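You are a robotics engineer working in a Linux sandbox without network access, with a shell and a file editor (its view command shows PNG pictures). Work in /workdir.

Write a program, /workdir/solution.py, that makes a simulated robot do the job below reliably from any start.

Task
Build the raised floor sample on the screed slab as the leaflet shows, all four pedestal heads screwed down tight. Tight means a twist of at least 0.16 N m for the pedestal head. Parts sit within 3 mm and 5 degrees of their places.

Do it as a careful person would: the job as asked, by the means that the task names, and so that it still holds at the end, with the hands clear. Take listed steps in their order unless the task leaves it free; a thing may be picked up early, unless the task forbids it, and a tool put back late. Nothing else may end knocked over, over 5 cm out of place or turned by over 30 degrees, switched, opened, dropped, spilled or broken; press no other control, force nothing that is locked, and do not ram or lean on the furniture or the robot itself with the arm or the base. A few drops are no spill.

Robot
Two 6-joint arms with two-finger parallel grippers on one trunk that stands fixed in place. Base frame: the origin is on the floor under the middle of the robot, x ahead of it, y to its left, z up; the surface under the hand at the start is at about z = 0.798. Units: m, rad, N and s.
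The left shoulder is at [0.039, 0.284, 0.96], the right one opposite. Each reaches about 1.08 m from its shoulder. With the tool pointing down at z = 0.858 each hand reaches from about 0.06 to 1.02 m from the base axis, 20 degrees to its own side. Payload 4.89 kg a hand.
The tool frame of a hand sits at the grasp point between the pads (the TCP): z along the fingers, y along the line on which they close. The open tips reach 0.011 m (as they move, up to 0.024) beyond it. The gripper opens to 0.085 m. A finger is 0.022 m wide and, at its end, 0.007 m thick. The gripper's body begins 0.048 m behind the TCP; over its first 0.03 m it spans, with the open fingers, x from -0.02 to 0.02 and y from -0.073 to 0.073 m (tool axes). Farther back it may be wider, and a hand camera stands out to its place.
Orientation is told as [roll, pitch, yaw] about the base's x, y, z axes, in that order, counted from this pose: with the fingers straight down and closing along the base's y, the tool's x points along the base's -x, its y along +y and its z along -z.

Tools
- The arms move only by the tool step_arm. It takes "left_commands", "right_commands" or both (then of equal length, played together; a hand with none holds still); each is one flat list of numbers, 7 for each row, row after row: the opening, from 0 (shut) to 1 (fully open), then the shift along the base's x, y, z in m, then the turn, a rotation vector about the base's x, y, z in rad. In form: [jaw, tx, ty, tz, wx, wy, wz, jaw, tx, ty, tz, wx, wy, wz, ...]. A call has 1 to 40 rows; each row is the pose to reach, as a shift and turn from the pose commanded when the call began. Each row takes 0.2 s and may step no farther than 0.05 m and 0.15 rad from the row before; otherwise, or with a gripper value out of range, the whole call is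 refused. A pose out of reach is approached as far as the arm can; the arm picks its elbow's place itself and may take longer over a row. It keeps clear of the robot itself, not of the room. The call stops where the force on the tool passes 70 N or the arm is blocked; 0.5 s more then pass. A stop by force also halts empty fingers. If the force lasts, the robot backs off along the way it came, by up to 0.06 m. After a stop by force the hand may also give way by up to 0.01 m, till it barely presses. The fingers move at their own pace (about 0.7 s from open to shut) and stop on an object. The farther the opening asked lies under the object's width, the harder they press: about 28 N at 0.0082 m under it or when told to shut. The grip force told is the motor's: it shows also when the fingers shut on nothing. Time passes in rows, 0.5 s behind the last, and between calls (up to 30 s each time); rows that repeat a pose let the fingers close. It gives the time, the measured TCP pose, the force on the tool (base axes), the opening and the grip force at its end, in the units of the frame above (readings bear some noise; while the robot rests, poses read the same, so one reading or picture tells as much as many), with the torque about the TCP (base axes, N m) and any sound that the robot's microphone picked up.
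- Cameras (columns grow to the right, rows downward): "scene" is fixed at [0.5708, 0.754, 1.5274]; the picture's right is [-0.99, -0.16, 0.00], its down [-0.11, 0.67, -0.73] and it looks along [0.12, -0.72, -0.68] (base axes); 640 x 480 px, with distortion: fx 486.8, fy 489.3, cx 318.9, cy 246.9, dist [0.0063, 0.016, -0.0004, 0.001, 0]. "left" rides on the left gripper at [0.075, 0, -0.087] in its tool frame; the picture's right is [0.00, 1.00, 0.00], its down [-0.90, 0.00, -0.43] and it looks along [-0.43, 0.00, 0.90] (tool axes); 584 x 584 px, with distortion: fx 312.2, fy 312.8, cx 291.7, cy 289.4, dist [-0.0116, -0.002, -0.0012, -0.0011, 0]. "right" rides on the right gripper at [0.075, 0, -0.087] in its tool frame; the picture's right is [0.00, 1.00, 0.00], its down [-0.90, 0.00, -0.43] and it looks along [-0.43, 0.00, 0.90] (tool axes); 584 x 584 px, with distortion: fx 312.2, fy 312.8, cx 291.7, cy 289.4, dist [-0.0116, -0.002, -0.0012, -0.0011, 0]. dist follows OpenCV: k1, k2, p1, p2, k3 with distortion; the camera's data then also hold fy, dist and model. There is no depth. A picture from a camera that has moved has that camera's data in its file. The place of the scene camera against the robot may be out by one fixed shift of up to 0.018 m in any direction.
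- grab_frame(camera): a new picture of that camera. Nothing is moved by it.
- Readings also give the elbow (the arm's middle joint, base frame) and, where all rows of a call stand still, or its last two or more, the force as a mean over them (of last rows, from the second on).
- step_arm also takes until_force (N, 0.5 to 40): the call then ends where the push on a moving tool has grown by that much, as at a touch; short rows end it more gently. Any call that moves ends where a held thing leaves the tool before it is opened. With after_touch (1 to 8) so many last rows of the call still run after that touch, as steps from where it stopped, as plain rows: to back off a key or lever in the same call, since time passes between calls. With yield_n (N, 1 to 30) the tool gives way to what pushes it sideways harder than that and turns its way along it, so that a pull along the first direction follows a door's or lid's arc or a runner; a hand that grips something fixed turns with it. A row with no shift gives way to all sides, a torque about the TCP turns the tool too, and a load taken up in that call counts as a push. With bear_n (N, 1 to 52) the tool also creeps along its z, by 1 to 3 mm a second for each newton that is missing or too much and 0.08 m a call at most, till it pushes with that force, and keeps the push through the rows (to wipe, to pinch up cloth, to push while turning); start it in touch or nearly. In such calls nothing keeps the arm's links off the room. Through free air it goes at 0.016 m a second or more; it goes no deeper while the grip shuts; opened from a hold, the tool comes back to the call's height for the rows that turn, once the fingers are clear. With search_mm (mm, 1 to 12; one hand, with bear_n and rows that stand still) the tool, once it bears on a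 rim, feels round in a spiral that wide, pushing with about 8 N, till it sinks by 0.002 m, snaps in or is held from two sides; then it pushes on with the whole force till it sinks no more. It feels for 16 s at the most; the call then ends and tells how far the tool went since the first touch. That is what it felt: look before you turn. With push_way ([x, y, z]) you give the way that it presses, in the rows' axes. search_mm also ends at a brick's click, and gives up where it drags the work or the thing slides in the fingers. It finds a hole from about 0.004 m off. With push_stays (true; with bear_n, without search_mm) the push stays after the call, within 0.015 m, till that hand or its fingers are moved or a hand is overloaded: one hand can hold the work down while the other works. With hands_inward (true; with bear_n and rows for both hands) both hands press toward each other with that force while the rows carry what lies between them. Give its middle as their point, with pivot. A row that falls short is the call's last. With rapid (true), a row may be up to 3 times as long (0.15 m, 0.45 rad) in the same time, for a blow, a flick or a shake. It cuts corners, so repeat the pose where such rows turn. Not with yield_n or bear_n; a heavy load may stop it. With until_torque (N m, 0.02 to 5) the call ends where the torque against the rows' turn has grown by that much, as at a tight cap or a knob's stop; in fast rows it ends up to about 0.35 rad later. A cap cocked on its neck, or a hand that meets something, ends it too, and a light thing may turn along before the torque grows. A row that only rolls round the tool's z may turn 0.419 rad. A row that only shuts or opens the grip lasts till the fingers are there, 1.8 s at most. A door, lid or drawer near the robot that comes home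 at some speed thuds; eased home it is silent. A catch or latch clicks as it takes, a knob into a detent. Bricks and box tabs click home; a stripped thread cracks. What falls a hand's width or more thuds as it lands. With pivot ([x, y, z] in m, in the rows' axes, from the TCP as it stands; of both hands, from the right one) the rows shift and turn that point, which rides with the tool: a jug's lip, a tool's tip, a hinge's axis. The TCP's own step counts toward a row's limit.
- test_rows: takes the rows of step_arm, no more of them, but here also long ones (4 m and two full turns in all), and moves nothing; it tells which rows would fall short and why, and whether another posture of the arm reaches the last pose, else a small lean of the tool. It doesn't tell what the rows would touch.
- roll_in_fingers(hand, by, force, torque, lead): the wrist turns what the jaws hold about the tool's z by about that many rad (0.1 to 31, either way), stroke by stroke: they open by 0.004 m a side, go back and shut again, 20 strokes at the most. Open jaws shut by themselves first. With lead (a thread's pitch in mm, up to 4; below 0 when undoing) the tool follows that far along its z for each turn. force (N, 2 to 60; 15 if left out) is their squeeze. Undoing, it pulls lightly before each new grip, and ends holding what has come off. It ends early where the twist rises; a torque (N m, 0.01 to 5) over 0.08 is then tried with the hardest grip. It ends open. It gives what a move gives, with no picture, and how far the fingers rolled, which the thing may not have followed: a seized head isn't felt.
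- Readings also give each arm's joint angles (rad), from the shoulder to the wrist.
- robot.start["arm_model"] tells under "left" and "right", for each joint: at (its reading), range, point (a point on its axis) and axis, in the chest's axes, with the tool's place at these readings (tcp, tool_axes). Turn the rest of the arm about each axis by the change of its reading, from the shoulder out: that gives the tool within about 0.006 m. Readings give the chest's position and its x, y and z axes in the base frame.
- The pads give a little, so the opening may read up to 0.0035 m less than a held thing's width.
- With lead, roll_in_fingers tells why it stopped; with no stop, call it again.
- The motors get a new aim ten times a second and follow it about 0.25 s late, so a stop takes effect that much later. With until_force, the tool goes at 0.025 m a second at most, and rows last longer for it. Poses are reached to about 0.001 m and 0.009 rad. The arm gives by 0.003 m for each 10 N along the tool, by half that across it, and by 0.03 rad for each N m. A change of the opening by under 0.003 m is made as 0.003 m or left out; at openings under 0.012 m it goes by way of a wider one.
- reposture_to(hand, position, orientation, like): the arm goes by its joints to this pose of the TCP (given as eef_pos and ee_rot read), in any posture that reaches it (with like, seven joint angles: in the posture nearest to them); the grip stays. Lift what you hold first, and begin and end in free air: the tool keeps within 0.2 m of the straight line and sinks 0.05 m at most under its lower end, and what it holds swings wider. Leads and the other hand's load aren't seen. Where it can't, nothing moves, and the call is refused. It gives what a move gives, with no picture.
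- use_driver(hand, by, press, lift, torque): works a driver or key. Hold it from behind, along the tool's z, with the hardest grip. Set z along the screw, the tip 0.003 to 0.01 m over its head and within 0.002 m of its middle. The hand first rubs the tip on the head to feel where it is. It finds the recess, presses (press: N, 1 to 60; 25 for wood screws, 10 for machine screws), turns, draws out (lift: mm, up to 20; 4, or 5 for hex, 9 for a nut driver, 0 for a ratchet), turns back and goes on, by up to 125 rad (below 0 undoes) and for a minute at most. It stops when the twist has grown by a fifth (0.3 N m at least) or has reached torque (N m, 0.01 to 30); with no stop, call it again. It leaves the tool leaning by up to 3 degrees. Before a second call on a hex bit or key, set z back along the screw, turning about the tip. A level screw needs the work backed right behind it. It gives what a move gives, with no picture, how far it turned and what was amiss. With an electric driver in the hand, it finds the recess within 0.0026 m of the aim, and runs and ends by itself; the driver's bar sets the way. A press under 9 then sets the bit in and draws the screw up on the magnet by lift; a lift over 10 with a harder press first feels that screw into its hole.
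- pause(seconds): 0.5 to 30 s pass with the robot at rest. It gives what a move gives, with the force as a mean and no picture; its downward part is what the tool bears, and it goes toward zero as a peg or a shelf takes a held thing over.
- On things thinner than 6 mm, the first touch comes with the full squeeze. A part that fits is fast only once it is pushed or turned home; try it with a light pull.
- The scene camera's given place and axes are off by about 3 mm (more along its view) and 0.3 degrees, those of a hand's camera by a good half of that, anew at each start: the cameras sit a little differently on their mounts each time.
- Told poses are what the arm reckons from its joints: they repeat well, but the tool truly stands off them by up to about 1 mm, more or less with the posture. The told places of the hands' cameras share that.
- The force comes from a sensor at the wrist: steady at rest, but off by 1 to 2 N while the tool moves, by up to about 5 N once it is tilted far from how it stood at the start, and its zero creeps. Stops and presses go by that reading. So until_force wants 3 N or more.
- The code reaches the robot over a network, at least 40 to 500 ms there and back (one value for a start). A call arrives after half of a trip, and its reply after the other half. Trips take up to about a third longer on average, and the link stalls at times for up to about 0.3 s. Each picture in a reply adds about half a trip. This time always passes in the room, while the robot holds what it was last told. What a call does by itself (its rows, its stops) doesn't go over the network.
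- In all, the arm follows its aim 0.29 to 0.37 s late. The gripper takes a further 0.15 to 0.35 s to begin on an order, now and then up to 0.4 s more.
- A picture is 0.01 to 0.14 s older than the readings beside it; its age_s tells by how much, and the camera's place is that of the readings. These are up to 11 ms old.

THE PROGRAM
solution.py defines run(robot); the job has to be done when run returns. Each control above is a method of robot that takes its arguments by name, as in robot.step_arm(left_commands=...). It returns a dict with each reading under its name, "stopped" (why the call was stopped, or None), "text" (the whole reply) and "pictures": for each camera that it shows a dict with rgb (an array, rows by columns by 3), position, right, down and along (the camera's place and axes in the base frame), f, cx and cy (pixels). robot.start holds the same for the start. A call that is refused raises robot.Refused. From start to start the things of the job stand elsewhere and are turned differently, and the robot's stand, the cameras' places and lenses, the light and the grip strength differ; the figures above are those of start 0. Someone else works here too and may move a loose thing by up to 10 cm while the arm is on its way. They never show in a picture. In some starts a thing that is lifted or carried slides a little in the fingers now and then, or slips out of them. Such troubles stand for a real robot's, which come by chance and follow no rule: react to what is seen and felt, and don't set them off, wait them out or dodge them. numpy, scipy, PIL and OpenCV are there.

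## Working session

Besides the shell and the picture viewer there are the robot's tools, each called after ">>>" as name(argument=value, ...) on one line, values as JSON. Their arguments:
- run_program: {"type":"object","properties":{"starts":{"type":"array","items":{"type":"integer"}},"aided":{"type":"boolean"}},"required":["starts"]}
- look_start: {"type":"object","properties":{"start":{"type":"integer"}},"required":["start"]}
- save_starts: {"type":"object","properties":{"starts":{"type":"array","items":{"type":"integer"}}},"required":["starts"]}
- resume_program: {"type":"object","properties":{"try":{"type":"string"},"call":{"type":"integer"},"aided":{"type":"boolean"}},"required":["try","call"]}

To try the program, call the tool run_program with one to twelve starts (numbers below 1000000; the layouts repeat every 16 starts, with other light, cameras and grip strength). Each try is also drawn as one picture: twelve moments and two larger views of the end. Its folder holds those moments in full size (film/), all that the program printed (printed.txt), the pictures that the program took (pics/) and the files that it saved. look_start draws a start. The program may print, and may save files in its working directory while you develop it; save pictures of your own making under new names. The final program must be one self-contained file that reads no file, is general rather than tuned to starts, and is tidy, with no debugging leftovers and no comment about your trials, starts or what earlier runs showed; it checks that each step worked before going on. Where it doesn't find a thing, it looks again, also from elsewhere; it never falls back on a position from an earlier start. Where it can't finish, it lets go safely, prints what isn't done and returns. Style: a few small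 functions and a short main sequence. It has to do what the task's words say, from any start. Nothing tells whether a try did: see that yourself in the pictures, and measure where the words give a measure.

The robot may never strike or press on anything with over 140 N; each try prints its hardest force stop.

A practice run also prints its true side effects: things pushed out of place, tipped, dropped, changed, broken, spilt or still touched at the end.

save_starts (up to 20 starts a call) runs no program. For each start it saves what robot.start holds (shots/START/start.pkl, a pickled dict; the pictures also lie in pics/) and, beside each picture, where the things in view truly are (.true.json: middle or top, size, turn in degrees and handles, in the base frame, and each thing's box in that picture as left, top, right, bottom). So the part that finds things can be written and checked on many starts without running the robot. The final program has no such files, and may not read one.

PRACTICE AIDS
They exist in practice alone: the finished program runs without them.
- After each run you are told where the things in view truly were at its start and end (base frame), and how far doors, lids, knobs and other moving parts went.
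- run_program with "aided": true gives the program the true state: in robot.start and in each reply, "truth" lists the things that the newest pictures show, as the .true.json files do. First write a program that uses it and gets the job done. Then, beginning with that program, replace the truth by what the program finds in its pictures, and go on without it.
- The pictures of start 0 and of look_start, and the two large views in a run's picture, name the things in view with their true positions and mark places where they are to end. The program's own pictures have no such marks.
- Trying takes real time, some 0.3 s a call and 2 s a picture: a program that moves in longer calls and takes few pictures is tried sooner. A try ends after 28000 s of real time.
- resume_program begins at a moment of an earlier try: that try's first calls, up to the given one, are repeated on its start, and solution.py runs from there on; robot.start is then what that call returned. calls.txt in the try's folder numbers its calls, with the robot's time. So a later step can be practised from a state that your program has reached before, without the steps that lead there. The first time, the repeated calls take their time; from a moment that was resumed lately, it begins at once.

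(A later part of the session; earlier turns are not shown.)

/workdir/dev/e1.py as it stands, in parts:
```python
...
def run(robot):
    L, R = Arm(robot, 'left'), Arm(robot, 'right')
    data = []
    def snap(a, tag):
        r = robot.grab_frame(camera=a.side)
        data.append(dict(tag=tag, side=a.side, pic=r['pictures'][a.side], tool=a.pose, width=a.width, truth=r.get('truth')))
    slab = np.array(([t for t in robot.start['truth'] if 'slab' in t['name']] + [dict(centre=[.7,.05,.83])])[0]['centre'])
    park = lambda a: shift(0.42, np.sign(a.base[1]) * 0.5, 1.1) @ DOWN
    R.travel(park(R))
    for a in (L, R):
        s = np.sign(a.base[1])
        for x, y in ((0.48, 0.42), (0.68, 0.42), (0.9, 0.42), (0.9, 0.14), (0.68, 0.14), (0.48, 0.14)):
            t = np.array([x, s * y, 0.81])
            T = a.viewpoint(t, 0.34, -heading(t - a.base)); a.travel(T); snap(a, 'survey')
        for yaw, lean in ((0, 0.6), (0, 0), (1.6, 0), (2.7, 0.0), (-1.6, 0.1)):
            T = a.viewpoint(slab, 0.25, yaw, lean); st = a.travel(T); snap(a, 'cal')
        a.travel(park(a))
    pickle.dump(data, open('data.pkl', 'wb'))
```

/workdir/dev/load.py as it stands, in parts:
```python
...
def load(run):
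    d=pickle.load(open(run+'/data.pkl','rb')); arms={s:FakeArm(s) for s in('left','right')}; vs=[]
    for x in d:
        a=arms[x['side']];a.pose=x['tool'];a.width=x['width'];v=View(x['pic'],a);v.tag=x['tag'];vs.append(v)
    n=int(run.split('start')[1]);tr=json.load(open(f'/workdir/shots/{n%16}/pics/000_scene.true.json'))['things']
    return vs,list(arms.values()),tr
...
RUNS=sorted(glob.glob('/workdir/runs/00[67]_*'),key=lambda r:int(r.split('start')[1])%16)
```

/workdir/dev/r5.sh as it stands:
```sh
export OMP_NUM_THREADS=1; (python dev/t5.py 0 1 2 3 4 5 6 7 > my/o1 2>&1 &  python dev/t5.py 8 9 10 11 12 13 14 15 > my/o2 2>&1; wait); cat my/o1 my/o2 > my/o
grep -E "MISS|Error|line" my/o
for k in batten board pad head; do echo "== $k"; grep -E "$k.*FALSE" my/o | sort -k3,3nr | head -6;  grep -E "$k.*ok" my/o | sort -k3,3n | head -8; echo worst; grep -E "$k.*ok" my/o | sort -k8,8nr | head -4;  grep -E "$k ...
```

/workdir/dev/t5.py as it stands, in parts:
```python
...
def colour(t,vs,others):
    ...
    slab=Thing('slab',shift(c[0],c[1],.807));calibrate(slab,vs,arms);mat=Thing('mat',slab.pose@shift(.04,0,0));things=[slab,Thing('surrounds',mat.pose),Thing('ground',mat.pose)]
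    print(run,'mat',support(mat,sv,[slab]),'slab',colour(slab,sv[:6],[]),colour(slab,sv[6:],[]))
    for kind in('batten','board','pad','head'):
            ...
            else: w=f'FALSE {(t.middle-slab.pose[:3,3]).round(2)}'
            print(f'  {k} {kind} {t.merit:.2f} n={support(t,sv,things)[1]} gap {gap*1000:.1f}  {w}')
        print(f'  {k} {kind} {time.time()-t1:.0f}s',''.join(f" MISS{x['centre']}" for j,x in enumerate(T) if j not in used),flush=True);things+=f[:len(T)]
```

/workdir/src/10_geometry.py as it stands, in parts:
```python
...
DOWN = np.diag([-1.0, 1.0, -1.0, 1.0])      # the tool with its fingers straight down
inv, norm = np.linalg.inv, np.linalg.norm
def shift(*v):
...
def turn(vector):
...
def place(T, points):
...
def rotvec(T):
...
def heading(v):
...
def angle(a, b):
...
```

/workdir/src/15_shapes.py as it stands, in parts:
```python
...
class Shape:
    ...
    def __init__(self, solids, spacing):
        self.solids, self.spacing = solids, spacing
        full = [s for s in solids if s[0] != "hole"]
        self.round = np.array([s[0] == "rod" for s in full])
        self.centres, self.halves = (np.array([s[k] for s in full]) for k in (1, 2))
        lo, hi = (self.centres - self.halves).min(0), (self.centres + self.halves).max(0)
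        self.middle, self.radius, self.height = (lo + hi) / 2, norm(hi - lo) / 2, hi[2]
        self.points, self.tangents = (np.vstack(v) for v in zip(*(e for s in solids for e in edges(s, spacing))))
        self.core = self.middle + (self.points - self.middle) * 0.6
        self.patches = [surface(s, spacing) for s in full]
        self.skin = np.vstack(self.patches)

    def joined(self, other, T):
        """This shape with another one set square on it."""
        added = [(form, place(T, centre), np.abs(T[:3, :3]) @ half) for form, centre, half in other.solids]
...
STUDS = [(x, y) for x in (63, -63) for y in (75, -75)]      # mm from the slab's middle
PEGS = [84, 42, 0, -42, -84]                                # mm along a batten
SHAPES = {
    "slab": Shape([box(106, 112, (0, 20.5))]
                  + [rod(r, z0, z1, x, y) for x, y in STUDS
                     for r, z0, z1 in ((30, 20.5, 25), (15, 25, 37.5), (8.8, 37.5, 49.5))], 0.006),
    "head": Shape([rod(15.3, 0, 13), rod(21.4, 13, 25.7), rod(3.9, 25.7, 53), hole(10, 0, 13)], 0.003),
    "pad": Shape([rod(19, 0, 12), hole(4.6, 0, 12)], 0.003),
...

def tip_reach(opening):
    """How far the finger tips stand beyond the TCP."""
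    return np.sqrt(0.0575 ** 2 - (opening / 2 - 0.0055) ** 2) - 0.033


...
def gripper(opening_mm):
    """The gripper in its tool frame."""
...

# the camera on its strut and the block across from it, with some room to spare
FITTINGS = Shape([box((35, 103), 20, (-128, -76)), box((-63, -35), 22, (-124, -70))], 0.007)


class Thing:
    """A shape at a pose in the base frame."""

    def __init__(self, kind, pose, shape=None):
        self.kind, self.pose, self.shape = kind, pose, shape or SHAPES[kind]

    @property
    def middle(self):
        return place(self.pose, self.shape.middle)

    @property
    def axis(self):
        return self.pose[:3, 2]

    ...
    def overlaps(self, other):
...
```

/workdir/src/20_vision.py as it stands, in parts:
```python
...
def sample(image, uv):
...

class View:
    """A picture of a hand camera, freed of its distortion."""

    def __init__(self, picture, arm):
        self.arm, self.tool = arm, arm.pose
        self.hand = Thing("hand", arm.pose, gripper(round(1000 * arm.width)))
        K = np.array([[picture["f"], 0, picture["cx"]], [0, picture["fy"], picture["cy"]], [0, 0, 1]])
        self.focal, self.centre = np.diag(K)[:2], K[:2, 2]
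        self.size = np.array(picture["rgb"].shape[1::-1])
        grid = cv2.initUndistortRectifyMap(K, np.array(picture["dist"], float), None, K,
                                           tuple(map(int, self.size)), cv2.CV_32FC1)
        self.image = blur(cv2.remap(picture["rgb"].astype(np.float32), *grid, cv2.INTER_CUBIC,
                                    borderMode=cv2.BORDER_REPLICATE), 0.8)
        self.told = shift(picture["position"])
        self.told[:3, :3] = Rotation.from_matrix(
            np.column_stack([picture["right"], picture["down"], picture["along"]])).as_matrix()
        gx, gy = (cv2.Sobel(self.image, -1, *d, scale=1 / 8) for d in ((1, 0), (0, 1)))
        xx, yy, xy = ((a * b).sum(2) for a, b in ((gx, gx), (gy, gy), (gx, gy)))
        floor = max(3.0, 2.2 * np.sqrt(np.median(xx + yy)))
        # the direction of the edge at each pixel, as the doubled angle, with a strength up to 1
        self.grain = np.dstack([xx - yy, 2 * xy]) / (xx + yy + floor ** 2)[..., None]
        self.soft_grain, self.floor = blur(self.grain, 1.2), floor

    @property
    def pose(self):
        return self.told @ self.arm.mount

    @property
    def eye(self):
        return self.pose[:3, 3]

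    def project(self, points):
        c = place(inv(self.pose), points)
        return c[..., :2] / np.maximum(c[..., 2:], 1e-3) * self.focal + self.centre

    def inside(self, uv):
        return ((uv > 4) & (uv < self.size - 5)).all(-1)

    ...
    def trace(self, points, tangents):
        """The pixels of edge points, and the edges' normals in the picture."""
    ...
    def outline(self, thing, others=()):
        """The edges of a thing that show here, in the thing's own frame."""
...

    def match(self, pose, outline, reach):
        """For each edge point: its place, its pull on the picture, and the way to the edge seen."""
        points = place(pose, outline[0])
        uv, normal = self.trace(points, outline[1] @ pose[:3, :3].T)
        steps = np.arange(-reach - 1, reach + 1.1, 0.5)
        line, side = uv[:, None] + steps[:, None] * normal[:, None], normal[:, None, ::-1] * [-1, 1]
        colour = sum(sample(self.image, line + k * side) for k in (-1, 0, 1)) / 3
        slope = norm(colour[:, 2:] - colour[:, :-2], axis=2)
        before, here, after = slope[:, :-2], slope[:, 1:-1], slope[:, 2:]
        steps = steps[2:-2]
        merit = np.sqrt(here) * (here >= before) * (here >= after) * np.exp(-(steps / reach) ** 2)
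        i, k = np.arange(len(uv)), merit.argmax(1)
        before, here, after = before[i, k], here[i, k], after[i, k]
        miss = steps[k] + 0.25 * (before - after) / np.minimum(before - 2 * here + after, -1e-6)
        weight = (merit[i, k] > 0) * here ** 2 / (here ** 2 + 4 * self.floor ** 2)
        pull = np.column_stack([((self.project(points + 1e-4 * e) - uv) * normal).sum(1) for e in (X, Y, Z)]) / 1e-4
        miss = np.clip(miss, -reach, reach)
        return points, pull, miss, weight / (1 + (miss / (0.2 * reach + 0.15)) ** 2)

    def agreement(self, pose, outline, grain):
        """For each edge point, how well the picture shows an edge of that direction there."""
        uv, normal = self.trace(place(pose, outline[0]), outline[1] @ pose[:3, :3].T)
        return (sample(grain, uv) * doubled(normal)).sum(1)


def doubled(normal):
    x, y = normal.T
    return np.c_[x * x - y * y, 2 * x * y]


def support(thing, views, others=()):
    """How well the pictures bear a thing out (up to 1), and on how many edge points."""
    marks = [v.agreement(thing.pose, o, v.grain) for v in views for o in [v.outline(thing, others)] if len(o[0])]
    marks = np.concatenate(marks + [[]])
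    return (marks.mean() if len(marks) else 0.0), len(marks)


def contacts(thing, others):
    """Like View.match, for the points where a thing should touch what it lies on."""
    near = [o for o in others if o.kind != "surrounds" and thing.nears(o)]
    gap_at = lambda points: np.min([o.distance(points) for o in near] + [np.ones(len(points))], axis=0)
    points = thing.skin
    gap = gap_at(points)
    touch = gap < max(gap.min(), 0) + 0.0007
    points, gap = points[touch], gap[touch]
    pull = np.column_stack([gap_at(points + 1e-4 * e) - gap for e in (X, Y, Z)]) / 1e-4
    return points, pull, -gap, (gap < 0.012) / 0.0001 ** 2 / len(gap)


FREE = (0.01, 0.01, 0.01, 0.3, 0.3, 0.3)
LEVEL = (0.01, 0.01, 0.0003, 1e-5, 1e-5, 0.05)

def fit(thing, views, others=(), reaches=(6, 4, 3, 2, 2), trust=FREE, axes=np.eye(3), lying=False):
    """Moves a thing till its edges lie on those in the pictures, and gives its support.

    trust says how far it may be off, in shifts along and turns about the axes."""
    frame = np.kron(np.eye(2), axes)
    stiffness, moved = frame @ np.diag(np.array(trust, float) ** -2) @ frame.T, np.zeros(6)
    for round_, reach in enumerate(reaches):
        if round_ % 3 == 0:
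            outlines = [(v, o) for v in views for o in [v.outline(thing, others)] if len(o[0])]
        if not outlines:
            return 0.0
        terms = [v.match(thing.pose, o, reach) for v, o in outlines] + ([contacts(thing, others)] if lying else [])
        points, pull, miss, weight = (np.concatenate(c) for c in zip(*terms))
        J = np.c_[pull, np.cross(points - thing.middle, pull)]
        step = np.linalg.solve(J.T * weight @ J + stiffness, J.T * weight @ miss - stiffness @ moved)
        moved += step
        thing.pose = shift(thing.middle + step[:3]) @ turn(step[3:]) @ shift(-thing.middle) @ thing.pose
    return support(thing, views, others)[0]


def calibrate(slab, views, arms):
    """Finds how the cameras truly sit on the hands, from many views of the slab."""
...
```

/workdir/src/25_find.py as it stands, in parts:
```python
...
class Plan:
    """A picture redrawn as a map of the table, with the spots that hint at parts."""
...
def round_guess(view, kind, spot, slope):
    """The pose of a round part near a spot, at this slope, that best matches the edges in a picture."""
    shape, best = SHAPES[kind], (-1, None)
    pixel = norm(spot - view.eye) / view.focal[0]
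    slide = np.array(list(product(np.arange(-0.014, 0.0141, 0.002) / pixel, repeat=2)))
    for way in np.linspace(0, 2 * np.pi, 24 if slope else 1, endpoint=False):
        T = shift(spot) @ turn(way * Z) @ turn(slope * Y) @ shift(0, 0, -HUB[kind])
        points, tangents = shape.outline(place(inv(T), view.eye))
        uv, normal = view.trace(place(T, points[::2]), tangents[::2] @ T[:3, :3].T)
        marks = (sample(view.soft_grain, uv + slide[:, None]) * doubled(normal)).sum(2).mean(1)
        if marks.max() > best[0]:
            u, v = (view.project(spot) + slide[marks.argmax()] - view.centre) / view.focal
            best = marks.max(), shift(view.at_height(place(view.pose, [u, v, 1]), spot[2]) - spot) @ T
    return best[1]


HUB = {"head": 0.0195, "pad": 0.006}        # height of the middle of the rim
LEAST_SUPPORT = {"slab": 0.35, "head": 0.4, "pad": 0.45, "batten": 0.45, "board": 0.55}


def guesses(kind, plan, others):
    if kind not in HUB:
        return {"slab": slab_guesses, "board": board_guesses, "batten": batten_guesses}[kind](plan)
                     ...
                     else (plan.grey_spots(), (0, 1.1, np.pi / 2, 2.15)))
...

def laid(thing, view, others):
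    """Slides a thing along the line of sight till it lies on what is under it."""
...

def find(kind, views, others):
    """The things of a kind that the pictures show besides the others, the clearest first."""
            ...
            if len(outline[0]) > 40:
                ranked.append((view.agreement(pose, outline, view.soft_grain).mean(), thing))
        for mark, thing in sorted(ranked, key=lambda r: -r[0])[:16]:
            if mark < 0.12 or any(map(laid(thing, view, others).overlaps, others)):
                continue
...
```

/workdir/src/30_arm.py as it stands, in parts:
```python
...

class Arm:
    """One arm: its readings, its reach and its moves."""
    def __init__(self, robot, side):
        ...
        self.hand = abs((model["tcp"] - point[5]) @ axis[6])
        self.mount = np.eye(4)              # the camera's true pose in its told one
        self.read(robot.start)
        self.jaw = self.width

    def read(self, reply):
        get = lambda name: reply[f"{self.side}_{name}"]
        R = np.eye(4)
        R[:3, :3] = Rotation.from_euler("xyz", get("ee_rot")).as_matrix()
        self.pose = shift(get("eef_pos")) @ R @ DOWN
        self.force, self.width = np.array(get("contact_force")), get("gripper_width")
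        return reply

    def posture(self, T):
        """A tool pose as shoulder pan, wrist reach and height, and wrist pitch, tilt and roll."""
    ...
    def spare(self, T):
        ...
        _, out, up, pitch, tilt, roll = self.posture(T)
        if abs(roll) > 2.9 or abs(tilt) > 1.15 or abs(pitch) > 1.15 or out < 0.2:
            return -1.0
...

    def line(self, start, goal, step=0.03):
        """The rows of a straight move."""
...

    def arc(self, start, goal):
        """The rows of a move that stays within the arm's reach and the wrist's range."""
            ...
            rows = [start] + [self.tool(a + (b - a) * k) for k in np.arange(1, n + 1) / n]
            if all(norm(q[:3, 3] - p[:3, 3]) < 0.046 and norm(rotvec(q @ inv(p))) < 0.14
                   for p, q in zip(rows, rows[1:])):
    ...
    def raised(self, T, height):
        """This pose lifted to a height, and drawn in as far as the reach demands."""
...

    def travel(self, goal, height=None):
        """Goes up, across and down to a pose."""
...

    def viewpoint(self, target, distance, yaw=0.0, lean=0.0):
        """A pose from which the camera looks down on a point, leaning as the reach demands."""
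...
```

View /workdir/my/a.png

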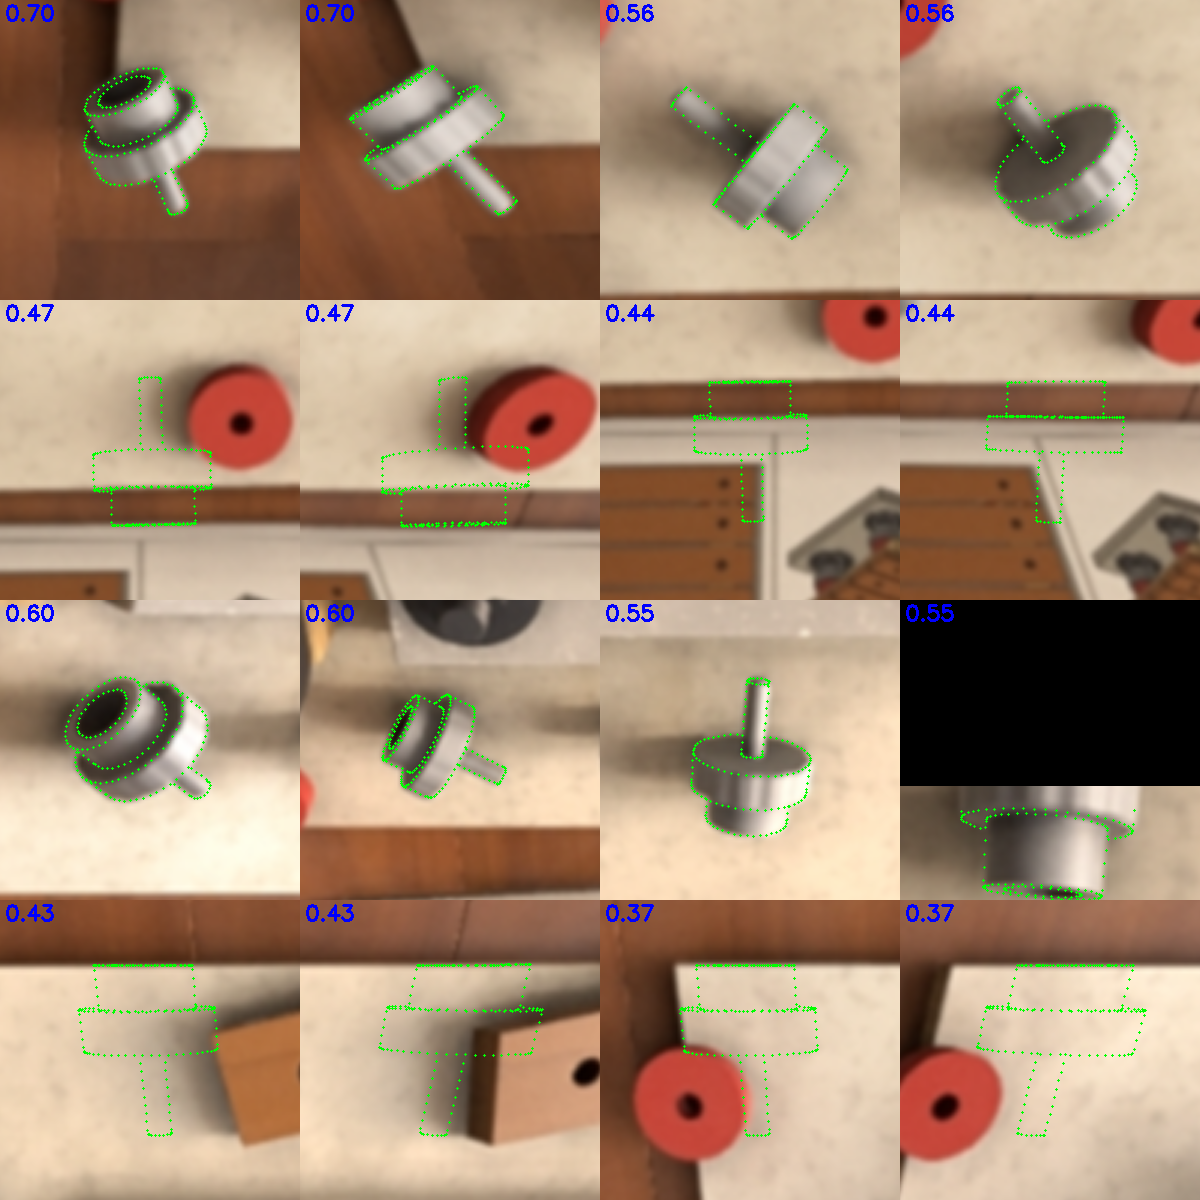

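```bash
cd /workdir && python - <<'EOF'
p='/workdir/src/20_vision.py';s=open(p).read()
a=s.index('    def agreement(');b=s.index('def contacts(')
s=s[:a]+'''    def agreement(self, pose, outline, grain):
        """How well the picture shows these edges (up to 1), in the direction where it does so least."""
        uv, normal = self.trace(place(pose, outline[0]), outline[1] @ pose[:3, :3].T)
        marks = (sample(grain, uv) * doubled(normal)).sum(1)
        ways = np.arange(6) * np.pi / 6
        share = (normal @ [np.cos(ways), np.sin(ways)]) ** 4 + 0.03
        return (marks @ share / share.sum(0)).min()


def doubled(normal):
    x, y = normal.T
    return np.c_[x * x - y * y, 2 * x * y]


def support(thing, views, others=()):
    """How well the pictures bear a thing out, up to 1."""
    marks = [(v.agreement(thing.pose, o, v.grain), len(o[0]))
             for v in views for o in [v.outline(thing, others)] if len(o[0])]
    return sum(mark * count for mark, count in marks) / (sum(count for _, count in marks) + 1)


'''+s[b:]
s=s.replace("return support(thing, views, others)[0]","return support(thing, views, others)")
open(p,'w').write(s)
p='/workdir/src/25_find.py';s=open(p).read()
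s=s.replace("view.soft_grain).mean(), thing","view.soft_grain), thing").replace("mark < 0.12","mark < 0.05")
s=s.replace('{"slab": 0.35, "head": 0.4, "pad": 0.45, "batten": 0.45, "board": 0.55}','{"slab": 0.3, "head": 0.3, "pad": 0.4, "batten": 0.35, "board": 0.4}')
open(p,'w').write(s)
p='/workdir/dev/t5.py';s=open(p).read()
s=s.replace("n={support(t,sv,things)[1]}","n=0").replace("'slab',colour(slab,sv[:6],[]),colour(slab,sv[6:],[])","'slab',[round(t.merit,2) for t in find('slab',sv,[])]")
open(p,'w').write(s)
EOF
time bash dev/r5.sh; grep slab my/o
```

```text
== batten
  11 batten 0.56 n=0 gap -0.5  ok 1.9mm 1deg
  11 batten 0.57 n=0 gap -0.7  ok 1.4mm 1deg
  9 batten 0.60 n=0 gap -0.7  ok 1.7mm 1deg
  9 batten 0.60 n=0 gap -0.7  ok 1.7mm 1deg
  10 batten 0.61 n=0 gap -0.2  ok 1.2mm 0deg
  7 batten 0.61 n=0 gap -0.0  ok 0.8mm 0deg
  0 batten 0.62 n=0 gap -0.5  ok 0.8mm 0deg
  0 batten 0.62 n=0 gap -0.7  ok 0.7mm 2deg
worst
  11 batten 0.56 n=0 gap -0.5  ok 1.9mm 1deg
  6 batten 0.71 n=0 gap -0.1  ok 1.9mm 0deg
  6 batten 0.68 n=0 gap -0.2  ok 1.8mm 0deg
  9 batten 0.60 n=0 gap -0.7  ok 1.7mm 1deg
7s 7s 5s 6s 7s 7s 6s 4s 5s 7s 6s 7s 6s 6s 6s 7s 
== board
  10 board 0.30 n=0 gap -1.0  FALSE [ 0.17 -0.16  0.01]
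  0 board 0.68 n=0 gap -0.3  ok 0.7mm 0deg
  14 board 0.68 n=0 gap -0.6  ok 0.7mm -3deg
  10 board 0.71 n=0 gap -0.2  ok 1.0mm 0deg
  4 board 0.72 n=0 gap -0.3  ok 1.9mm 0deg
  0 board 0.73 n=0 gap -0.3  ok 0.6mm 0deg
  14 board 0.73 n=0 gap -0.3  ok 0.7mm 1deg
  14 board 0.73 n=0 gap -0.3  ok 0.7mm 1deg
  10 board 0.74 n=0 gap -0.6  ok 1.7mm -3deg
worst
  4 board 0.72 n=0 gap -0.3  ok 1.9mm 0deg
  4 board 0.79 n=0 gap -0.2  ok 1.9mm 0deg
  4 board 0.81 n=0 gap -0.3  ok 1.8mm 1deg
  10 board 0.74 n=0 gap -0.6  ok 1.7mm -3deg
  10 board 0.74 n=0 gap -0.6  ok 1.7mm -3deg
  14 board 0.68 n=0 gap -0.6  ok 0.7mm -3deg
3s 3s 2s 2s 2s 3s 3s 2s 2s 2s 3s 3s 2s 3s 2s 2s 
== pad
  2 pad 0.61 n=0 gap -0.7  ok 1.1mm -2deg
  2 pad 0.62 n=0 gap -0.6  ok 1.4mm -1deg
  14 pad 0.63 n=0 gap -0.4  ok 0.8mm 0deg
  6 pad 0.67 n=0 gap -0.7  ok 1.6mm -0deg
  10 pad 0.68 n=0 gap -0.4  ok 2.2mm -1deg
  12 pad 0.68 n=0 gap -0.6  ok 1.3mm -0deg
  9 pad 0.72 n=0 gap -0.1  ok 2.1mm 0deg
  7 pad 0.73 n=0 gap -0.2  ok 0.6mm 0deg
worst
  4 pad 0.74 n=0 gap -0.8  ok 2.7mm -1deg
  10 pad 0.68 n=0 gap -0.4  ok 2.2mm -1deg
  11 pad 0.81 n=0 gap -0.0  ok 2.2mm 0deg
  11 pad 0.82 n=0 gap -0.0  ok 2.1mm 0deg
1s 1s 1s 1s 1s 1s 1s 1s 1s 1s 1s 1s 1s 1s 1s 1s 
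== head
  8 head 0.17 n=0 gap -0.5  FALSE [-0.12  0.22  0.02]
  8 head 0.17 n=0 gap -0.7  FALSE [-0.12 -0.37  0.02]
  9 head 0.36 n=0 gap -0.6  ok 2.4mm -1deg
  1 head 0.40 n=0 gap -0.4  ok 2.3mm 1deg
  13 head 0.40 n=0 gap -0.1  ok 1.6mm 0deg
  9 head 0.40 n=0 gap -0.3  ok 1.3mm -1deg
  0 head 0.42 n=0 gap -0.2  ok 0.9mm 0deg
  0 head 0.42 n=0 gap -0.3  ok 0.9mm -2deg
  2 head 0.42 n=0 gap -0.2  ok 1.0mm -1deg
  11 head 0.43 n=0 gap -0.1  ok 1.3mm 0deg
worst
  11 head 0.47 n=0 gap -0.1  ok 2.5mm -0deg
  9 head 0.36 n=0 gap -0.6  ok 2.4mm -1deg
  9 head 0.43 n=0 gap -0.2  ok 2.4mm -0deg
  1 head 0.40 n=0 gap -0.4  ok 2.3mm 1deg
14s 13s 14s 11s 12s 9s 12s 13s 11s 13s 12s 14s 11s 16s 12s 13s 
/workdir/runs/006_start16 mat 0.7460884014054681 slab [np.float64(0.58), np.float64(0.21)]
/workdir/runs/007_start17 mat 0.7529444824450187 slab [np.float64(0.58), np.float64(0.26)]
/workdir/runs/007_start18 mat 0.733919131990847 slab [np.float64(0.59), np.float64(0.22)]
/workdir/runs/007_start19 mat 0.8819511432835464 slab [np.float64(0.53)]
/workdir/runs/006_start4 mat 0.8169066617869628 slab [np.float64(0.56), np.float64(0.25)]
/workdir/runs/007_start21 mat 0.7344398078921215 slab [np.float64(0.56), np.float64(0.17)]
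/workdir/runs/007_start22 mat 0.7063478684522118 slab [np.float64(0.6), np.float64(0.25)]
/workdir/runs/006_start7 mat 0.760480235564335 slab [np.float64(0.6)]
/workdir/runs/007_start24 mat 0.7113831750514898 slab [np.float64(0.54)]
/workdir/runs/007_start25 mat 0.7542827757745775 slab [np.float64(0.55), np.float64(0.24), np.float64(0.21)]
/workdir/runs/007_start26 mat 0.6994942171745078 slab [np.float64(0.6), np.float64(0.3), np.float64(0.23)]
/workdir/runs/006_start11 mat 0.7073296564501689 slab [np.float64(0.57), np.float64(0.25)]
/workdir/runs/007_start28 mat 0.8178871887267001 slab [np.float64(0.55)]
/workdir/runs/007_start29 mat 0.7316984697612269 slab [np.float64(0.57)]
/workdir/runs/007_start30 mat 0.6748867253904872 slab [np.float64(0.55), np.float64(0.29)]
/workdir/runs/007_start31 mat 0.8705189347069296 slab [np.float64(0.58), np.float64(0.26), np.float64(0.23)]
real	3m27.764s
user	6m46.722s
sys	0m1.459s
```

```bash
cd /workdir && cat > src/00_head.py <<'EOF'
"""Builds the raised floor sample: heads, pads, battens, then floorboards.

Every part is known by its shape. The hand cameras find the parts and measure them by fitting
those shapes to the edges in their pictures, also while a part is held. A part that can't go
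to its place as it lies is first put down again on free table, in a better pose.
"""
from collections import Counter, namedtuple
from functools import lru_cache
from itertools import combinations, product

import cv2
import numpy as np
from scipy.spatial.transform import Rotation

TABLE_Z = 0.798
MAT_THICKNESS = 0.009
OPEN = 0.085
CAMERA = np.array([0.075, 0.0, -0.087])     # in the tool frame
TIGHT = 0.25                                # N m, with a margin over the 0.16 asked for
THREAD_PITCH = 3.0                          # mm
THREAD_LENGTH = 0.009


class Snag(Exception):
    """A step didn't go as planned."""


EOF
python - <<'EOF'
p='/workdir/src/15_shapes.py';s=open(p).read()
s=s.replace('''        self.skin = np.vstack(self.patches)
''','''        self.skin = np.vstack(self.patches)
        for _, centre, half in (s for s in solids if s[0] == "hole"):
            self.skin = self.skin[norm((self.skin - centre)[:, :2], axis=1) > half[0] + 0.002]
''')
s=s.replace('''class Thing:
    """A shape at a pose in the base frame."""

    def __init__(self, kind, pose, shape=None):
        self.kind, self.pose, self.shape = kind, pose, shape or SHAPES[kind]
''','''class Thing:
    """A shape at a pose in the base frame."""

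    def __init__(self, kind, pose, shape=None):
        self.kind, self.pose, self.shape = kind, pose, shape or SHAPES[kind]
''')
s=s.replace('''

def tip_reach(''','''
# width: across the fingers; hub: the height at which it is held; bite: how far the finger tips pass the hub;
# pin: how far it slides on; slack: how far over its seat it may be let go; holes: along its x axis;
# least: the support in pictures that shows it is there
Spec = namedtuple("Spec", "width hub bite pin slack holes least")
PARTS = {
    "batten": Spec(0.026, 0.016, 0.012, 0.016, 0.008, (-0.063, 0.063), 0.35),
    "board": Spec(0.039, 0.012, 0.0105, 0.015, 0.012, (-0.075, 0.075), 0.42),
    "pad": Spec(0.038, 0.006, 0.0045, 0.028, 0.015, (0,), 0.38),
    "head": Spec(0.044, 0.0195, 0.010, 0.003, 0.002, (0,), 0.25),
}

# the leaflet: each part and its seat on the slab, in order
STEPS = ([("head", shift(x / 1000, y / 1000, 0.038)) for x, y in STUDS]
         + [("pad", shift(x / 1000, y / 1000, 0.064)) for x, y in STUDS]
         + [("batten", shift(0, y, 0.076)) for y in (0.075, -0.075)]
         + [("board", shift(x / 1000, 0, 0.1) @ turn(np.pi / 2 * Z)) for x in PEGS])


def tip_reach(''')
s=s.replace('''

# the camera on its strut''','''

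# the camera on its strut''')
s=s.replace('''    @property
    def skin(self):
        return place(self.pose, self.shape.skin)
''','''    @property
    def skin(self):
        return place(self.pose, self.shape.skin)

    def moved(self, T):
        return Thing(self.kind, T @ self.pose, self.shape)
''')
open(p,'w').write(s)

p='/workdir/src/20_vision.py';s=open(p).read()
s=s.replace('''        self.arm, self.tool = arm, arm.pose
        self.hand = Thing("hand", arm.pose, gripper(round(1000 * arm.width)))
''','''        self.arm, self.told = arm, camera_pose(picture)
        self.hand = Thing("hand", self.told @ inv(arm.lens), gripper(round(1000 * arm.width)))
''')
a=s.index('        self.told = shift(picture');b=s.index('        gx, gy = (cv2.Sobel(self.image')
s=s[:a]+s[b:]
s=s.replace('''class View:''','''def camera_pose(picture):
    T = shift(picture["position"])
    T[:3, :3] = Rotation.from_matrix(np.column_stack([picture[k] for k in ("right", "down", "along")])).as_matrix()
    return T


class View:''')
s=s.replace('''    def match(self, pose''','''    def shows(self, thing, others):
        """Whether most of a thing would show here, and not too far aside."""
        whole = len(thing.shape.outline(place(inv(thing.pose), self.eye))[0])
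        return (norm(self.eye - thing.middle) < 1.7 * (self.eye - thing.middle)[2]
                and len(self.outline(thing, others)[0]) > 0.55 * whole)

    def match(self, pose''')
s=s.replace("LEVEL = (0.01, 0.01, 0.0003, 1e-5, 1e-5, 0.05)","LEVEL = (0.01, 0.01, 0.0005, 1e-5, 1e-5, 0.02)\nIN_FINGERS = (0.01, 0.001, 0.01, 0.03, 0.3, 0.02)")
open(p,'w').write(s)

p='/workdir/src/25_find.py';s=open(p).read()
a=s.index('HUB = {');b=s.index('def guesses(')
s=s[:a]+s[b:]
s=s.replace("HUB[kind]","PARTS[kind].hub").replace("if kind not in HUB:",'if kind not in ("head", "pad"):')
a=s.index('def find(')
s=s[:a]+'''def find(kind, views, others, seeds=()):
    """The things of a kind that the pictures show besides the others, the clearest first."""
    found, least = [], PARTS[kind].least if kind in PARTS else 0.35

    def weigh(thing, pictures):
        merit = fit(thing, pictures, others, lying=True)
        rivals = [(m, t) for m, t in found if thing.overlaps(t)]
        if merit > least and all(m < merit for m, _ in rivals):
            found[:] = [entry for entry in found if entry not in rivals] + [(merit, thing)]

    for seed in seeds:
        weigh(Thing(kind, seed.pose), views)
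    for view in views:
        ranked = []
        for pose in guesses(kind, Plan(view), others + [t for m, t in found if m > least + 0.15]):
            outline = view.outline(Thing(kind, pose))
            if len(outline[0]) > 40:
                ranked.append((view.agreement(pose, outline, view.soft_grain), pose))
        for mark, pose in sorted(ranked, key=lambda r: -r[0])[:16]:
            thing = laid(Thing(kind, pose), view, others)
            if (mark > 0.05 and not any(map(thing.overlaps, others))
                    and fit(thing, [view], others, (5, 3, 2), (0.005,) * 3 + (0.1,) * 3, lying=True) > least - 0.1):
                weigh(thing, views)
    return [thing for _, thing in sorted(found, key=lambda r: -r[0])]


def find_held(part, view, others):
    """Measures a part in the fingers, where it may have slid or turned; gives its support."""
    tool, least = view.hand.pose[:3, :3], PARTS[part.kind].least
    measure = lambda thing, reaches: (fit(thing, [view], others, reaches, IN_FINGERS, tool), thing)
    trials = [measure(part.moved(np.eye(4)), (8, 6, 4, 3, 2, 2))]
    if trials[0][0] < least + 0.15:
        grip = place(view.hand.pose, 0.015 * Z)
        for x, z, a in product((0, -0.008, 0.008), (0, -0.006, 0.006, 0.012), (0, -0.15, 0.15, -0.35, 0.35)):
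            slide = shift(grip + tool @ [x, 0, z]) @ turn(a * tool[:, 1]) @ shift(-grip)
            trials.append(measure(part.moved(slide), (14, 10, 8, 6, 4, 3, 2)))
    merit, best = max(trials, key=lambda t: t[0])
    if merit > least - 0.1:
        part.pose = best.pose
    return merit


'''
open(p,'w').write(s)

p='/workdir/src/30_arm.py';s=open(p).read()
s=s.replace('''        self.mount = np.eye(4)              # the camera's true pose in its told one
        self.read(robot.start)
        self.jaw = self.width
''','''        self.read(robot.start)
        self.jaw = self.width
        self.lens = inv(self.pose) @ camera_pose(robot.start["pictures"][side])
        self.mount = np.eye(4)              # the camera's true pose in its told one
        self.home = shift(0.42, 0.52 * np.sign(self.base[1]), 1.1) @ DOWN
''')
s=s.replace('''        self.force, self.width = np.array(get("contact_force")), get("gripper_width")
        return reply
''','''        self.width = get("gripper_width")
        return reply

    def snap(self):
        view = View(self.robot.grab_frame(camera=self.side)["pictures"][self.side], self)
        self.pose = view.hand.pose
        return view
''')
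s=s.replace("abs(tilt) > 1.15 or abs(pitch) > 1.15 or out < 0.2","abs(tilt) > 1.25 or not -1.2 < pitch < 0.9 or out < 0.2")
s=s.replace('''    def line(self''','''    def body(self, T, opening):
        """Points all over the hand, the wrist and the forearm at this pose."""
        wrist = self.wrist(self.posture(T))
        joints = np.array([place(T, -0.19 * Z), place(T, -self.hand * Z), wrist[:3, 3], place(wrist, -self.offset * Y)])
        joints = np.vstack([joints, 0.6 * joints[-1] + 0.4 * self.base])
        balls = np.vstack([np.linspace(a, b, 4) for a, b in zip(joints, joints[1:])])
        return np.vstack([place(T, gripper(round(1000 * opening)).skin), place(T, FITTINGS.skin),
                          (balls[:, None] + BALL).reshape(-1, 3)])

    def line(self''')
s=s.replace('''def arc(self, start, goal):''','''def arc(self, start, goal, step=1.0):''').replace("< 0.046 and norm(rotvec(q @ inv(p))) < 0.14","< 0.046 * step and norm(rotvec(q @ inv(p))) < 0.14 * step")
a=s.index('    def travel(');b=s.index('    def viewpoint(')
s=s[:a]+'''    def hover(self, T, height=0.06):
        """The way in to a pose, from this far over it."""
        near = above(T, 0.015)
        return [*self.arc(self.raised(above(T, height), 0), near, 0.5), *self.line(near, T)]

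    def travel(self, goal, clear):
        """Goes up till the way is clear, across, and down to a pose."""
        for height in np.arange(min(self.pose[2, 3], goal[2, 3]), 1.2, 0.02):
            up, over = self.raised(self.pose, height), self.raised(goal, height)
            if all(map(clear, [up] + self.arc(up, over, 0.4))):
                break
        stops = [self.pose, up, over, goal]
        self.play([T for a, b in zip(stops, stops[1:]) if apart(a, b) > 0.0005 for T in self.arc(a, b) + [b]])
        if apart(self.pose, goal) > 0.01:
            raise Snag(f"the {self.side} arm didn't get there")

'''+s[b:]
s=s.replace('''class Arm:''','''BALL = np.array([0.06 * np.array([np.sin(b) * np.cos(a), np.sin(b) * np.sin(a), -np.cos(b)])
                 for b in (0, 0.4, 0.8, 1.2, 1.6) for a in np.linspace(0, 2 * np.pi, 1 + int(12 * b), endpoint=False)])


def above(T, height):
    """A tool pose drawn back as nearly upward as the pads can slide."""
    way = Z - T[2, 1] * T[:3, 1]
    return shift(height * way / way[2]) @ T


class Arm:''')
a=s.index('    def hover(');b=s.index('    def travel(')
s=s[:a]+'''    def hover(self, T):
        """Where the hand waits over a grip."""
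        return self.raised(above(T, 0.06), 0)

'''+s[b:]
open(p,'w').write(s)

p='/workdir/src/10_geometry.py';s=open(p).read()
s=s.rstrip('\n')+'''


def apart(A, B):
    """How far two poses differ; a turn counts as the way of a point 0.1 m off its axis."""
    return norm(A[:3, 3] - B[:3, 3]) + 0.1 * norm(rotvec(A @ inv(B)))


'''
open(p,'w').write(s)
EOF
cat > src/35_plan.py <<'EOF'
# ---------------------------------------------------------------- choosing grips

class Relief:
    """How high things stand on the table, as maps on which they are widened more and more."""

    CORNER, SIZE = np.array([0.0, -0.9]), np.array([1400, 1800])      # a cell is 1 mm
    CRAMP = (np.inf, 2.5, 1.0, 0.3, 0.0)

    def __init__(self, things):
        heights = np.full(self.SIZE, TABLE_Z, np.float32)
        patches = [(place(t.pose, p), 0.002 * (t.kind != "mat")) for t in things if t.kind != "ground"
                   for p in t.shape.patches]
        for top, points in sorted(((p[:, 2].max() + extra, p) for p, extra in patches), key=lambda e: e[0]):
            cv2.fillConvexPoly(heights, cv2.convexHull(np.ascontiguousarray(self.cells(points)[:, ::-1])), top)
        self.maps = []
        for widen in (2, 2, 3, 4):
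            heights = cv2.dilate(heights, cv2.getStructuringElement(cv2.MORPH_ELLIPSE, (2 * widen + 1,) * 2))
            self.maps.append(heights)

    def cells(self, points):
        return np.clip(np.rint((points[:, :2] - self.CORNER) * 1000), 0, self.SIZE - 1).astype(np.int32)

    def height(self, points, level=0):
        return self.maps[level][tuple(self.cells(points).T)]

    def cramp(self, points):
        """The cost of how closely these points pass things; infinite where they meet one."""
        cells = tuple(self.cells(points).T)
        return self.CRAMP[sum((points[:, 2] > heights[cells]).all() for heights in self.maps)]

    def rests(self, kind, count=2):
        """Poses in which a part can be put down on free, level ground within reach of both arms."""
        half = np.abs(SHAPES[kind].points[:, :2]).max(0) + 0.05
        area = np.array(list(product(*(np.linspace(-h, h, int(h / 0.004)) for h in half), [0])))
        spots = sorted(product(np.arange(0.36, 0.8, 0.02), np.arange(-0.4, 0.4, 0.02)),
                       key=lambda s: np.hypot(s[0] - 0.54, s[1] / 2))
        poses = []
        for spot, yaw in product(spots, (np.pi / 2, 0)):
            T = shift(*spot, 0) @ turn(yaw * Z)
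            if len(poses) < count and all(apart(T, P @ shift(-P[2, 3] * Z)) > 0.08 for P in poses):
                heights = self.height(place(T, area))
                if np.ptp(heights) < 0.001 and heights[0] < TABLE_Z + MAT_THICKNESS + 0.002:
                    poses.append(shift(heights[0] * Z) @ T)
        ways = [np.eye(4)] + [shift(0.022 * Z) @ turn(a * Y) @ shift(-PARTS[kind].hub * Z)
                              for a in (-np.pi / 2, np.pi / 2) if kind == "head"]
        return np.array([P @ spin @ way for P in poses for spin in spins(kind) for way in ways]).reshape(-1, 4, 4)


@lru_cache(None)
def spins(kind):
    """The turns about its axis that leave a part looking the same."""
    count = 24 if len(PARTS[kind].holes) == 1 else 2
    return np.array([turn(2 * np.pi * k / count * Z) for k in range(count)])


@lru_cache(None)
def holds(kind):
    """The ways to hold a part, each as its cost and the tool's pose in the part's frame."""
    spec, both = PARTS[kind], lambda *values: sorted({s * v for v in values for s in (1, -1)})
    if kind == "head":
        ways = [(0, lean, 0, 0, -1) for lean in np.radians(np.arange(-150, 151, 7.5))]
    elif kind == "pad":
        ways = [(min(6 * lean ** 2, 3) + 250 * (floor - 0.0015), lean, 0, 0, floor)
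                for lean in both(0, 0.13, 0.26, 0.4, 0.55, 1.0, 1.4) for floor in (0.0015, 0.003, 0.0045)]
    else:
        deep = spec.hub - spec.bite
        ways = [(10 * lean ** 2 + 600 * along ** 2 + 100 * skew ** 2 + 60 * (floor - deep), lean, skew, along, floor)
                for lean in both(0, 0.1, 0.2, 0.35) for along in both(0, 0.02, 0.04)
                for skew, floor in [(0, deep + 0.006)] + [(skew, deep) for skew in both(0, 0.08, 0.15, 0.22)]]
    tip = tip_reach(spec.width)
    corners = np.array(list(product((-0.011, 0.011), both(spec.width / 2 + 0.012), [tip])))
    result = []
    for cost, lean, skew, along, floor in ways:
        T = shift(along, 0, spec.hub) @ turn(lean * Y) @ turn(skew * X) @ DOWN @ shift((spec.bite - tip) * Z)
        result.append((cost, shift(max(floor - place(T, corners)[:, 2].min(), 0) * Z) @ T))
    return sorted(result, key=lambda r: r[0])


Choice = namedtuple("Choice", "cost arm tool opening part", defaults=(np.inf, None, None, None, None))
cheapest = lambda choices: min(choices, key=lambda c: c.cost, default=Choice())


def best_pose(arm, tools, relief, width, rise, plays=(0.008,), slack=0.0, most_roll=2.9):
    """Of these tool poses, the one that the arm takes most easily and with most room.

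    It has to come straight down from rise over the pose, with the fingers open by one of the plays."""
    lean, slant = np.arccos(np.clip(-tools[:, 2, 2], -1, 1)), np.abs(tools[:, 2, 1])
    turned = np.arccos(np.clip(((tools[:, :3, :3] * arm.pose[:3, :3]).sum((1, 2)) - 1) / 2, -1, 1))
    costs = 0.5 * lean ** 2 + 5 * slant ** 2 + 0.1 * turned + 0.15 * (turned > 0.1)
    costs[(lean > 1.4) | (slant > 0.5)] = np.inf
    best = Choice()
    for k in np.argsort(costs):
        if costs[k] >= best.cost:
            break
        T = tools[k]
        spare, roll = min(arm.spare(T), arm.spare(above(T, rise))), abs(arm.posture(T)[5])
        if spare < 0 or roll > most_roll or any(apart(T, miss) < 0.02 for miss in arm.misses):
            continue
        cost = costs[k] + 0.04 * roll + 40 * max(0.015 - spare, 0)
        for narrow, play in enumerate(plays):
            path = [above(T, slack + h) for h in ((0, 0.012, 0.025, 0.04) if slant[k] > 0.03 else (0,))]
            if cost + narrow < best.cost:
                cramp = max(relief.cramp(arm.body(P, width + play)) for P in path)
                best = cheapest([best, Choice(cost + narrow + cramp, arm, T, width + play)])
    return best


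def squared(part):
    """A round part's pose, spun so that its y axis is level."""
    up = part.pose[2, :3]
    return part.pose @ turn(heading(up) * Z) if len(PARTS[part.kind].holes) == 1 else part.pose


def seat_pose(arm, kind, hold, seat, relief):
    spec = PARTS[kind]
    return best_pose(arm, seat @ spins(kind) @ hold, relief, spec.width, spec.pin + 0.008, slack=spec.slack)


def rest_pose(arm, kind, hold, rests, relief):
    return best_pose(arm, rests @ hold, relief, PARTS[kind].width, 0.015, slack=0.003)


def best_grip(arms, parts, things, seat):
    """The best way to pick up one of these parts, so that it can go on to the seat, or else to a rest."""
    best, onward = Choice(), {}
    for part in parts:
        kind, relief = part.kind, Relief([t for t in things if t is not part])
        rests = relief.rests(kind)
        for arm, (k, (cost, hold)) in product(arms, enumerate(holds(kind))):
            if cost >= best.cost:
                continue
            width = PARTS[kind].width + 0.03 * abs(hold[2, 1])
            grip = best_pose(arm, squared(part) @ spins(kind) @ hold, relief, width, 0.015, (0.016, 0.009))
            cost += grip.cost + 0.3 * (apart(arm.pose, arm.home) < 0.02) + 0.6 * (not part.sharp)
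            if cost < best.cost:
                if (arm, k) not in onward:
                    direct = np.inf if seat is None else seat_pose(arm, kind, hold, seat, relief).cost
                    onward[arm, k] = direct if direct < DETOUR else DETOUR + rest_pose(arm, kind, hold, rests, relief).cost
                best = cheapest([best, grip._replace(cost=cost + onward[arm, k], part=part)])
    return best


DETOUR = 4.0        # the cost of putting a part down on the way


EOF
python - <<'EOF'
p='/workdir/src/15_shapes.py';s=open(p).read()
s=s.replace('''kind, pose, shape or SHAPES[kind]
''','''kind, pose, shape or SHAPES[kind]
        self.sharp = None       # the arm that has just measured it from close by
''')
open(p,'w').write(s)
p='/workdir/src/30_arm.py';s=open(p).read()
s=s.replace('''1.1) @ DOWN
''','''1.1) @ DOWN
        self.misses = []                    # tool poses that didn't work
''')
open(p,'w').write(s)
p='/workdir/dev/load.py';s=open(p).read()
s=s.replace("a.pose=x['tool'];","a.pose=x['tool'];a.lens=inv(a.pose)@camera_pose(x['pic']);")
open(p,'w').write(s)
EOF
cat > dev/t7.py <<'EOF'
exec(open('dev/load.py').read())
# offline run of the planner on the found worlds
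import os
cv2.setNumThreads(1)
def world(k):
    f=f'my/world{k}.pkl'
    if not os.path.exists(f):
        run=RUNS[k];vs,arms,tr=load(run);sv=[v for v in vs if v.tag=='survey'];c=[t for t in tr if 'slab' in t['name']][0]['centre']
        slab=Thing('slab',shift(c[0],c[1],.807));calibrate(slab,vs,arms);M=slab.pose@shift(.04,0,0);things=[slab,Thing('surrounds',M),Thing('ground',M),Thing('mat',M)]
        for kind in PARTS: things+=find(kind,sv,things)
        pickle.dump([(t.kind,t.pose) for t in things],open(f,'wb'))
    return [Thing(*x) for x in pickle.load(open(f,'rb'))]
D=lambda T:np.degrees(angle(T[:3,2],-Z)).round()
for k in map(int,sys.argv[1:]):
    things=world(k);work=things[0]
    class Rb: start=pickle.load(open(f'shots/{k}/start.pkl','rb'))
    arms=[Arm(Rb,s) for s in('left','right')]
    for a in arms: a.pose=a.home
    for kind,slot in STEPS:
        seat=work.pose@slot@shift(THREAD_LENGTH*(kind=='head')*Z)
        for att in range(3):
            t0=time.time();c=best_grip(arms,[t for t in things if t.kind==kind],things,seat)
            if c.part is None: print(k,kind,'NO GRIP');break
            things.remove(c.part);rel=Relief(things);hold=min((h for _,h in holds(kind)),key=lambda h:min(apart(T,c.tool) for T in squared(c.part)@spins(kind)@h))
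            s=seat_pose(c.arm,kind,hold,seat,rel);line=f'{k} {kind} {c.arm.side} cost {c.cost:.1f} at {c.part.middle[:2].round(2)} tilt {np.degrees(angle(c.part.axis,Z)):.0f} lean {D(c.tool)} slant {c.tool[2,1]:.2f} open {c.opening:.3f} hold {hold[[0,2],3].round(3)} t={time.time()-t0:.1f}'
            if s.cost<DETOUR:
                print(line,f'-> seat {s.cost:.1f} lean {D(s.tool)} {c.arm.posture(s.tool)[3:].round(1)}',flush=True);work.shape=work.shape.joined(SHAPES[kind],slot)
                if kind=='head':
                    h=[h for _,h in holds(kind) if h[2,2]<-.999][0];t=cheapest(best_pose(a,seat@spins(kind)@h,Relief([x for x in things if x is not work]),.044,.015,(.016,),most_roll=1.2) for a in arms)
                    if t.cost>.6: print('   tighten',t.cost)
                break
            r=rest_pose(c.arm,kind,hold,rel.rests(kind),rel);P=r.tool@inv(hold);things.append(Thing(kind,P));print(line,f'-> REST {r.cost:.1f} {P[:3,3].round(2)} tilt {np.degrees(angle(P[:3,2],Z)):.0f} lean {D(r.tool)}',flush=True)
EOF
export OMP_NUM_THREADS=1; time python dev/t7.py 7
```

```text
7 head left cost 2.1 at [ 0.65 -0.33] tilt 90 lean 45.0 slant 0.00 open 0.060 hold [0.009 0.028] t=0.9 -> seat 0.7 lean 45.0 [ 0.2 -0.8  1.3]
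7 head right cost 2.2 at [ 0.79 -0.42] tilt 91 lean 38.0 slant -0.00 open 0.060 hold [-0.01   0.027] t=0.8 -> seat 0.7 lean 53.0 [-0.9  0.3  0.3]
7 head right cost 2.3 at [ 0.94 -0.53] tilt 60 lean 13.0 slant -0.22 open 0.060 hold [0.01  0.026] t=0.5 -> seat 0.9 lean 60.0 [ 0.6  0.9 -0.9]
7 head right cost 5.0 at [ 0.96 -0.29] tilt 90 lean 0.0 slant -0.00 open 0.060 hold [-0.012  0.02 ] t=0.2 -> REST 0.0 [0.52 0.   0.82] tilt 90 lean 0.0
7 head right cost 2.0 at [0.55 0.  ] tilt 90 lean 45.0 slant -0.00 open 0.060 hold [-0.009  0.028] t=0.3 -> seat 0.5 lean 45.0 [-0.8  0.   0. ]
7 pad right cost 1.7 at [ 0.79 -0.21] tilt 0 lean 7.0 slant 0.00 open 0.054 hold [-0.002  0.026] t=0.9 -> seat 0.3 lean 7.0 [-0.1  0.   0.2]
7 pad right cost 1.2 at [ 0.88 -0.2 ] tilt 0 lean 0.0 slant 0.00 open 0.054 hold [0.    0.024] t=0.7 -> seat 0.0 lean 0.0 [-0.   0.  -0.2]
7 pad right cost 1.7 at [ 1.02 -0.33] tilt 0 lean 15.0 slant 0.00 open 0.054 hold [-0.005  0.026] t=0.6 -> seat 0.2 lean 15.0 [-0.3 -0.  -0.2]
7 pad right cost 2.2 at [ 0.69 -0.45] tilt 0 lean 15.0 slant 0.00 open 0.054 hold [0.005 0.026] t=0.5 -> seat 0.2 lean 15.0 [ 0.3  0.1 -0.2]
7 batten right cost 1.2 at [ 0.8  -0.26] tilt 1 lean 1.0 slant 0.01 open 0.042 hold [-0.02   0.028] t=0.3 -> seat 0.0 lean 0.0 [-0.   0.  -0.4]
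7 batten right cost 1.1 at [ 0.81 -0.32] tilt 0 lean 0.0 slant 0.01 open 0.042 hold [0.    0.028] t=0.2 -> seat 0.0 lean 0.0 [-0.   0.  -0.2]
7 board right cost 2.4 at [0.76 0.2 ] tilt 1 lean 12.0 slant 0.01 open 0.055 hold [-0.022  0.026] t=2.4 -> seat 0.5 lean 11.0 [-0.   0.2  1.4]
7 board right cost 2.1 at [0.65 0.24] tilt 9 lean 9.0 slant 0.15 open 0.055 hold [0.   0.03] t=1.5 -> seat 0.4 lean 0.0 [-0.   0.   1.3]
7 board left cost 2.1 at [0.89 0.2 ] tilt 0 lean 6.0 slant -0.01 open 0.055 hold [-0.001  0.031] t=0.6 -> seat 0.4 lean 6.0 [-0.  -0.1 -1.2]
7 board left cost 2.0 at [0.83 0.2 ] tilt 0 lean 0.0 slant -0.01 open 0.055 hold [0.   0.03] t=0.4 -> seat 0.4 lean 0.0 [ 0.   0.  -1.1]
7 board left cost 6.9 at [1.   0.12] tilt 0 lean 22.0 slant 0.13 open 0.059 hold [-0.044  0.031] t=0.2 -> seat 0.5 lean 22.0 [-0.3 -0.3 -1.2]
real	0m35.042s
user	0m34.587s
sys	0m0.384s
```

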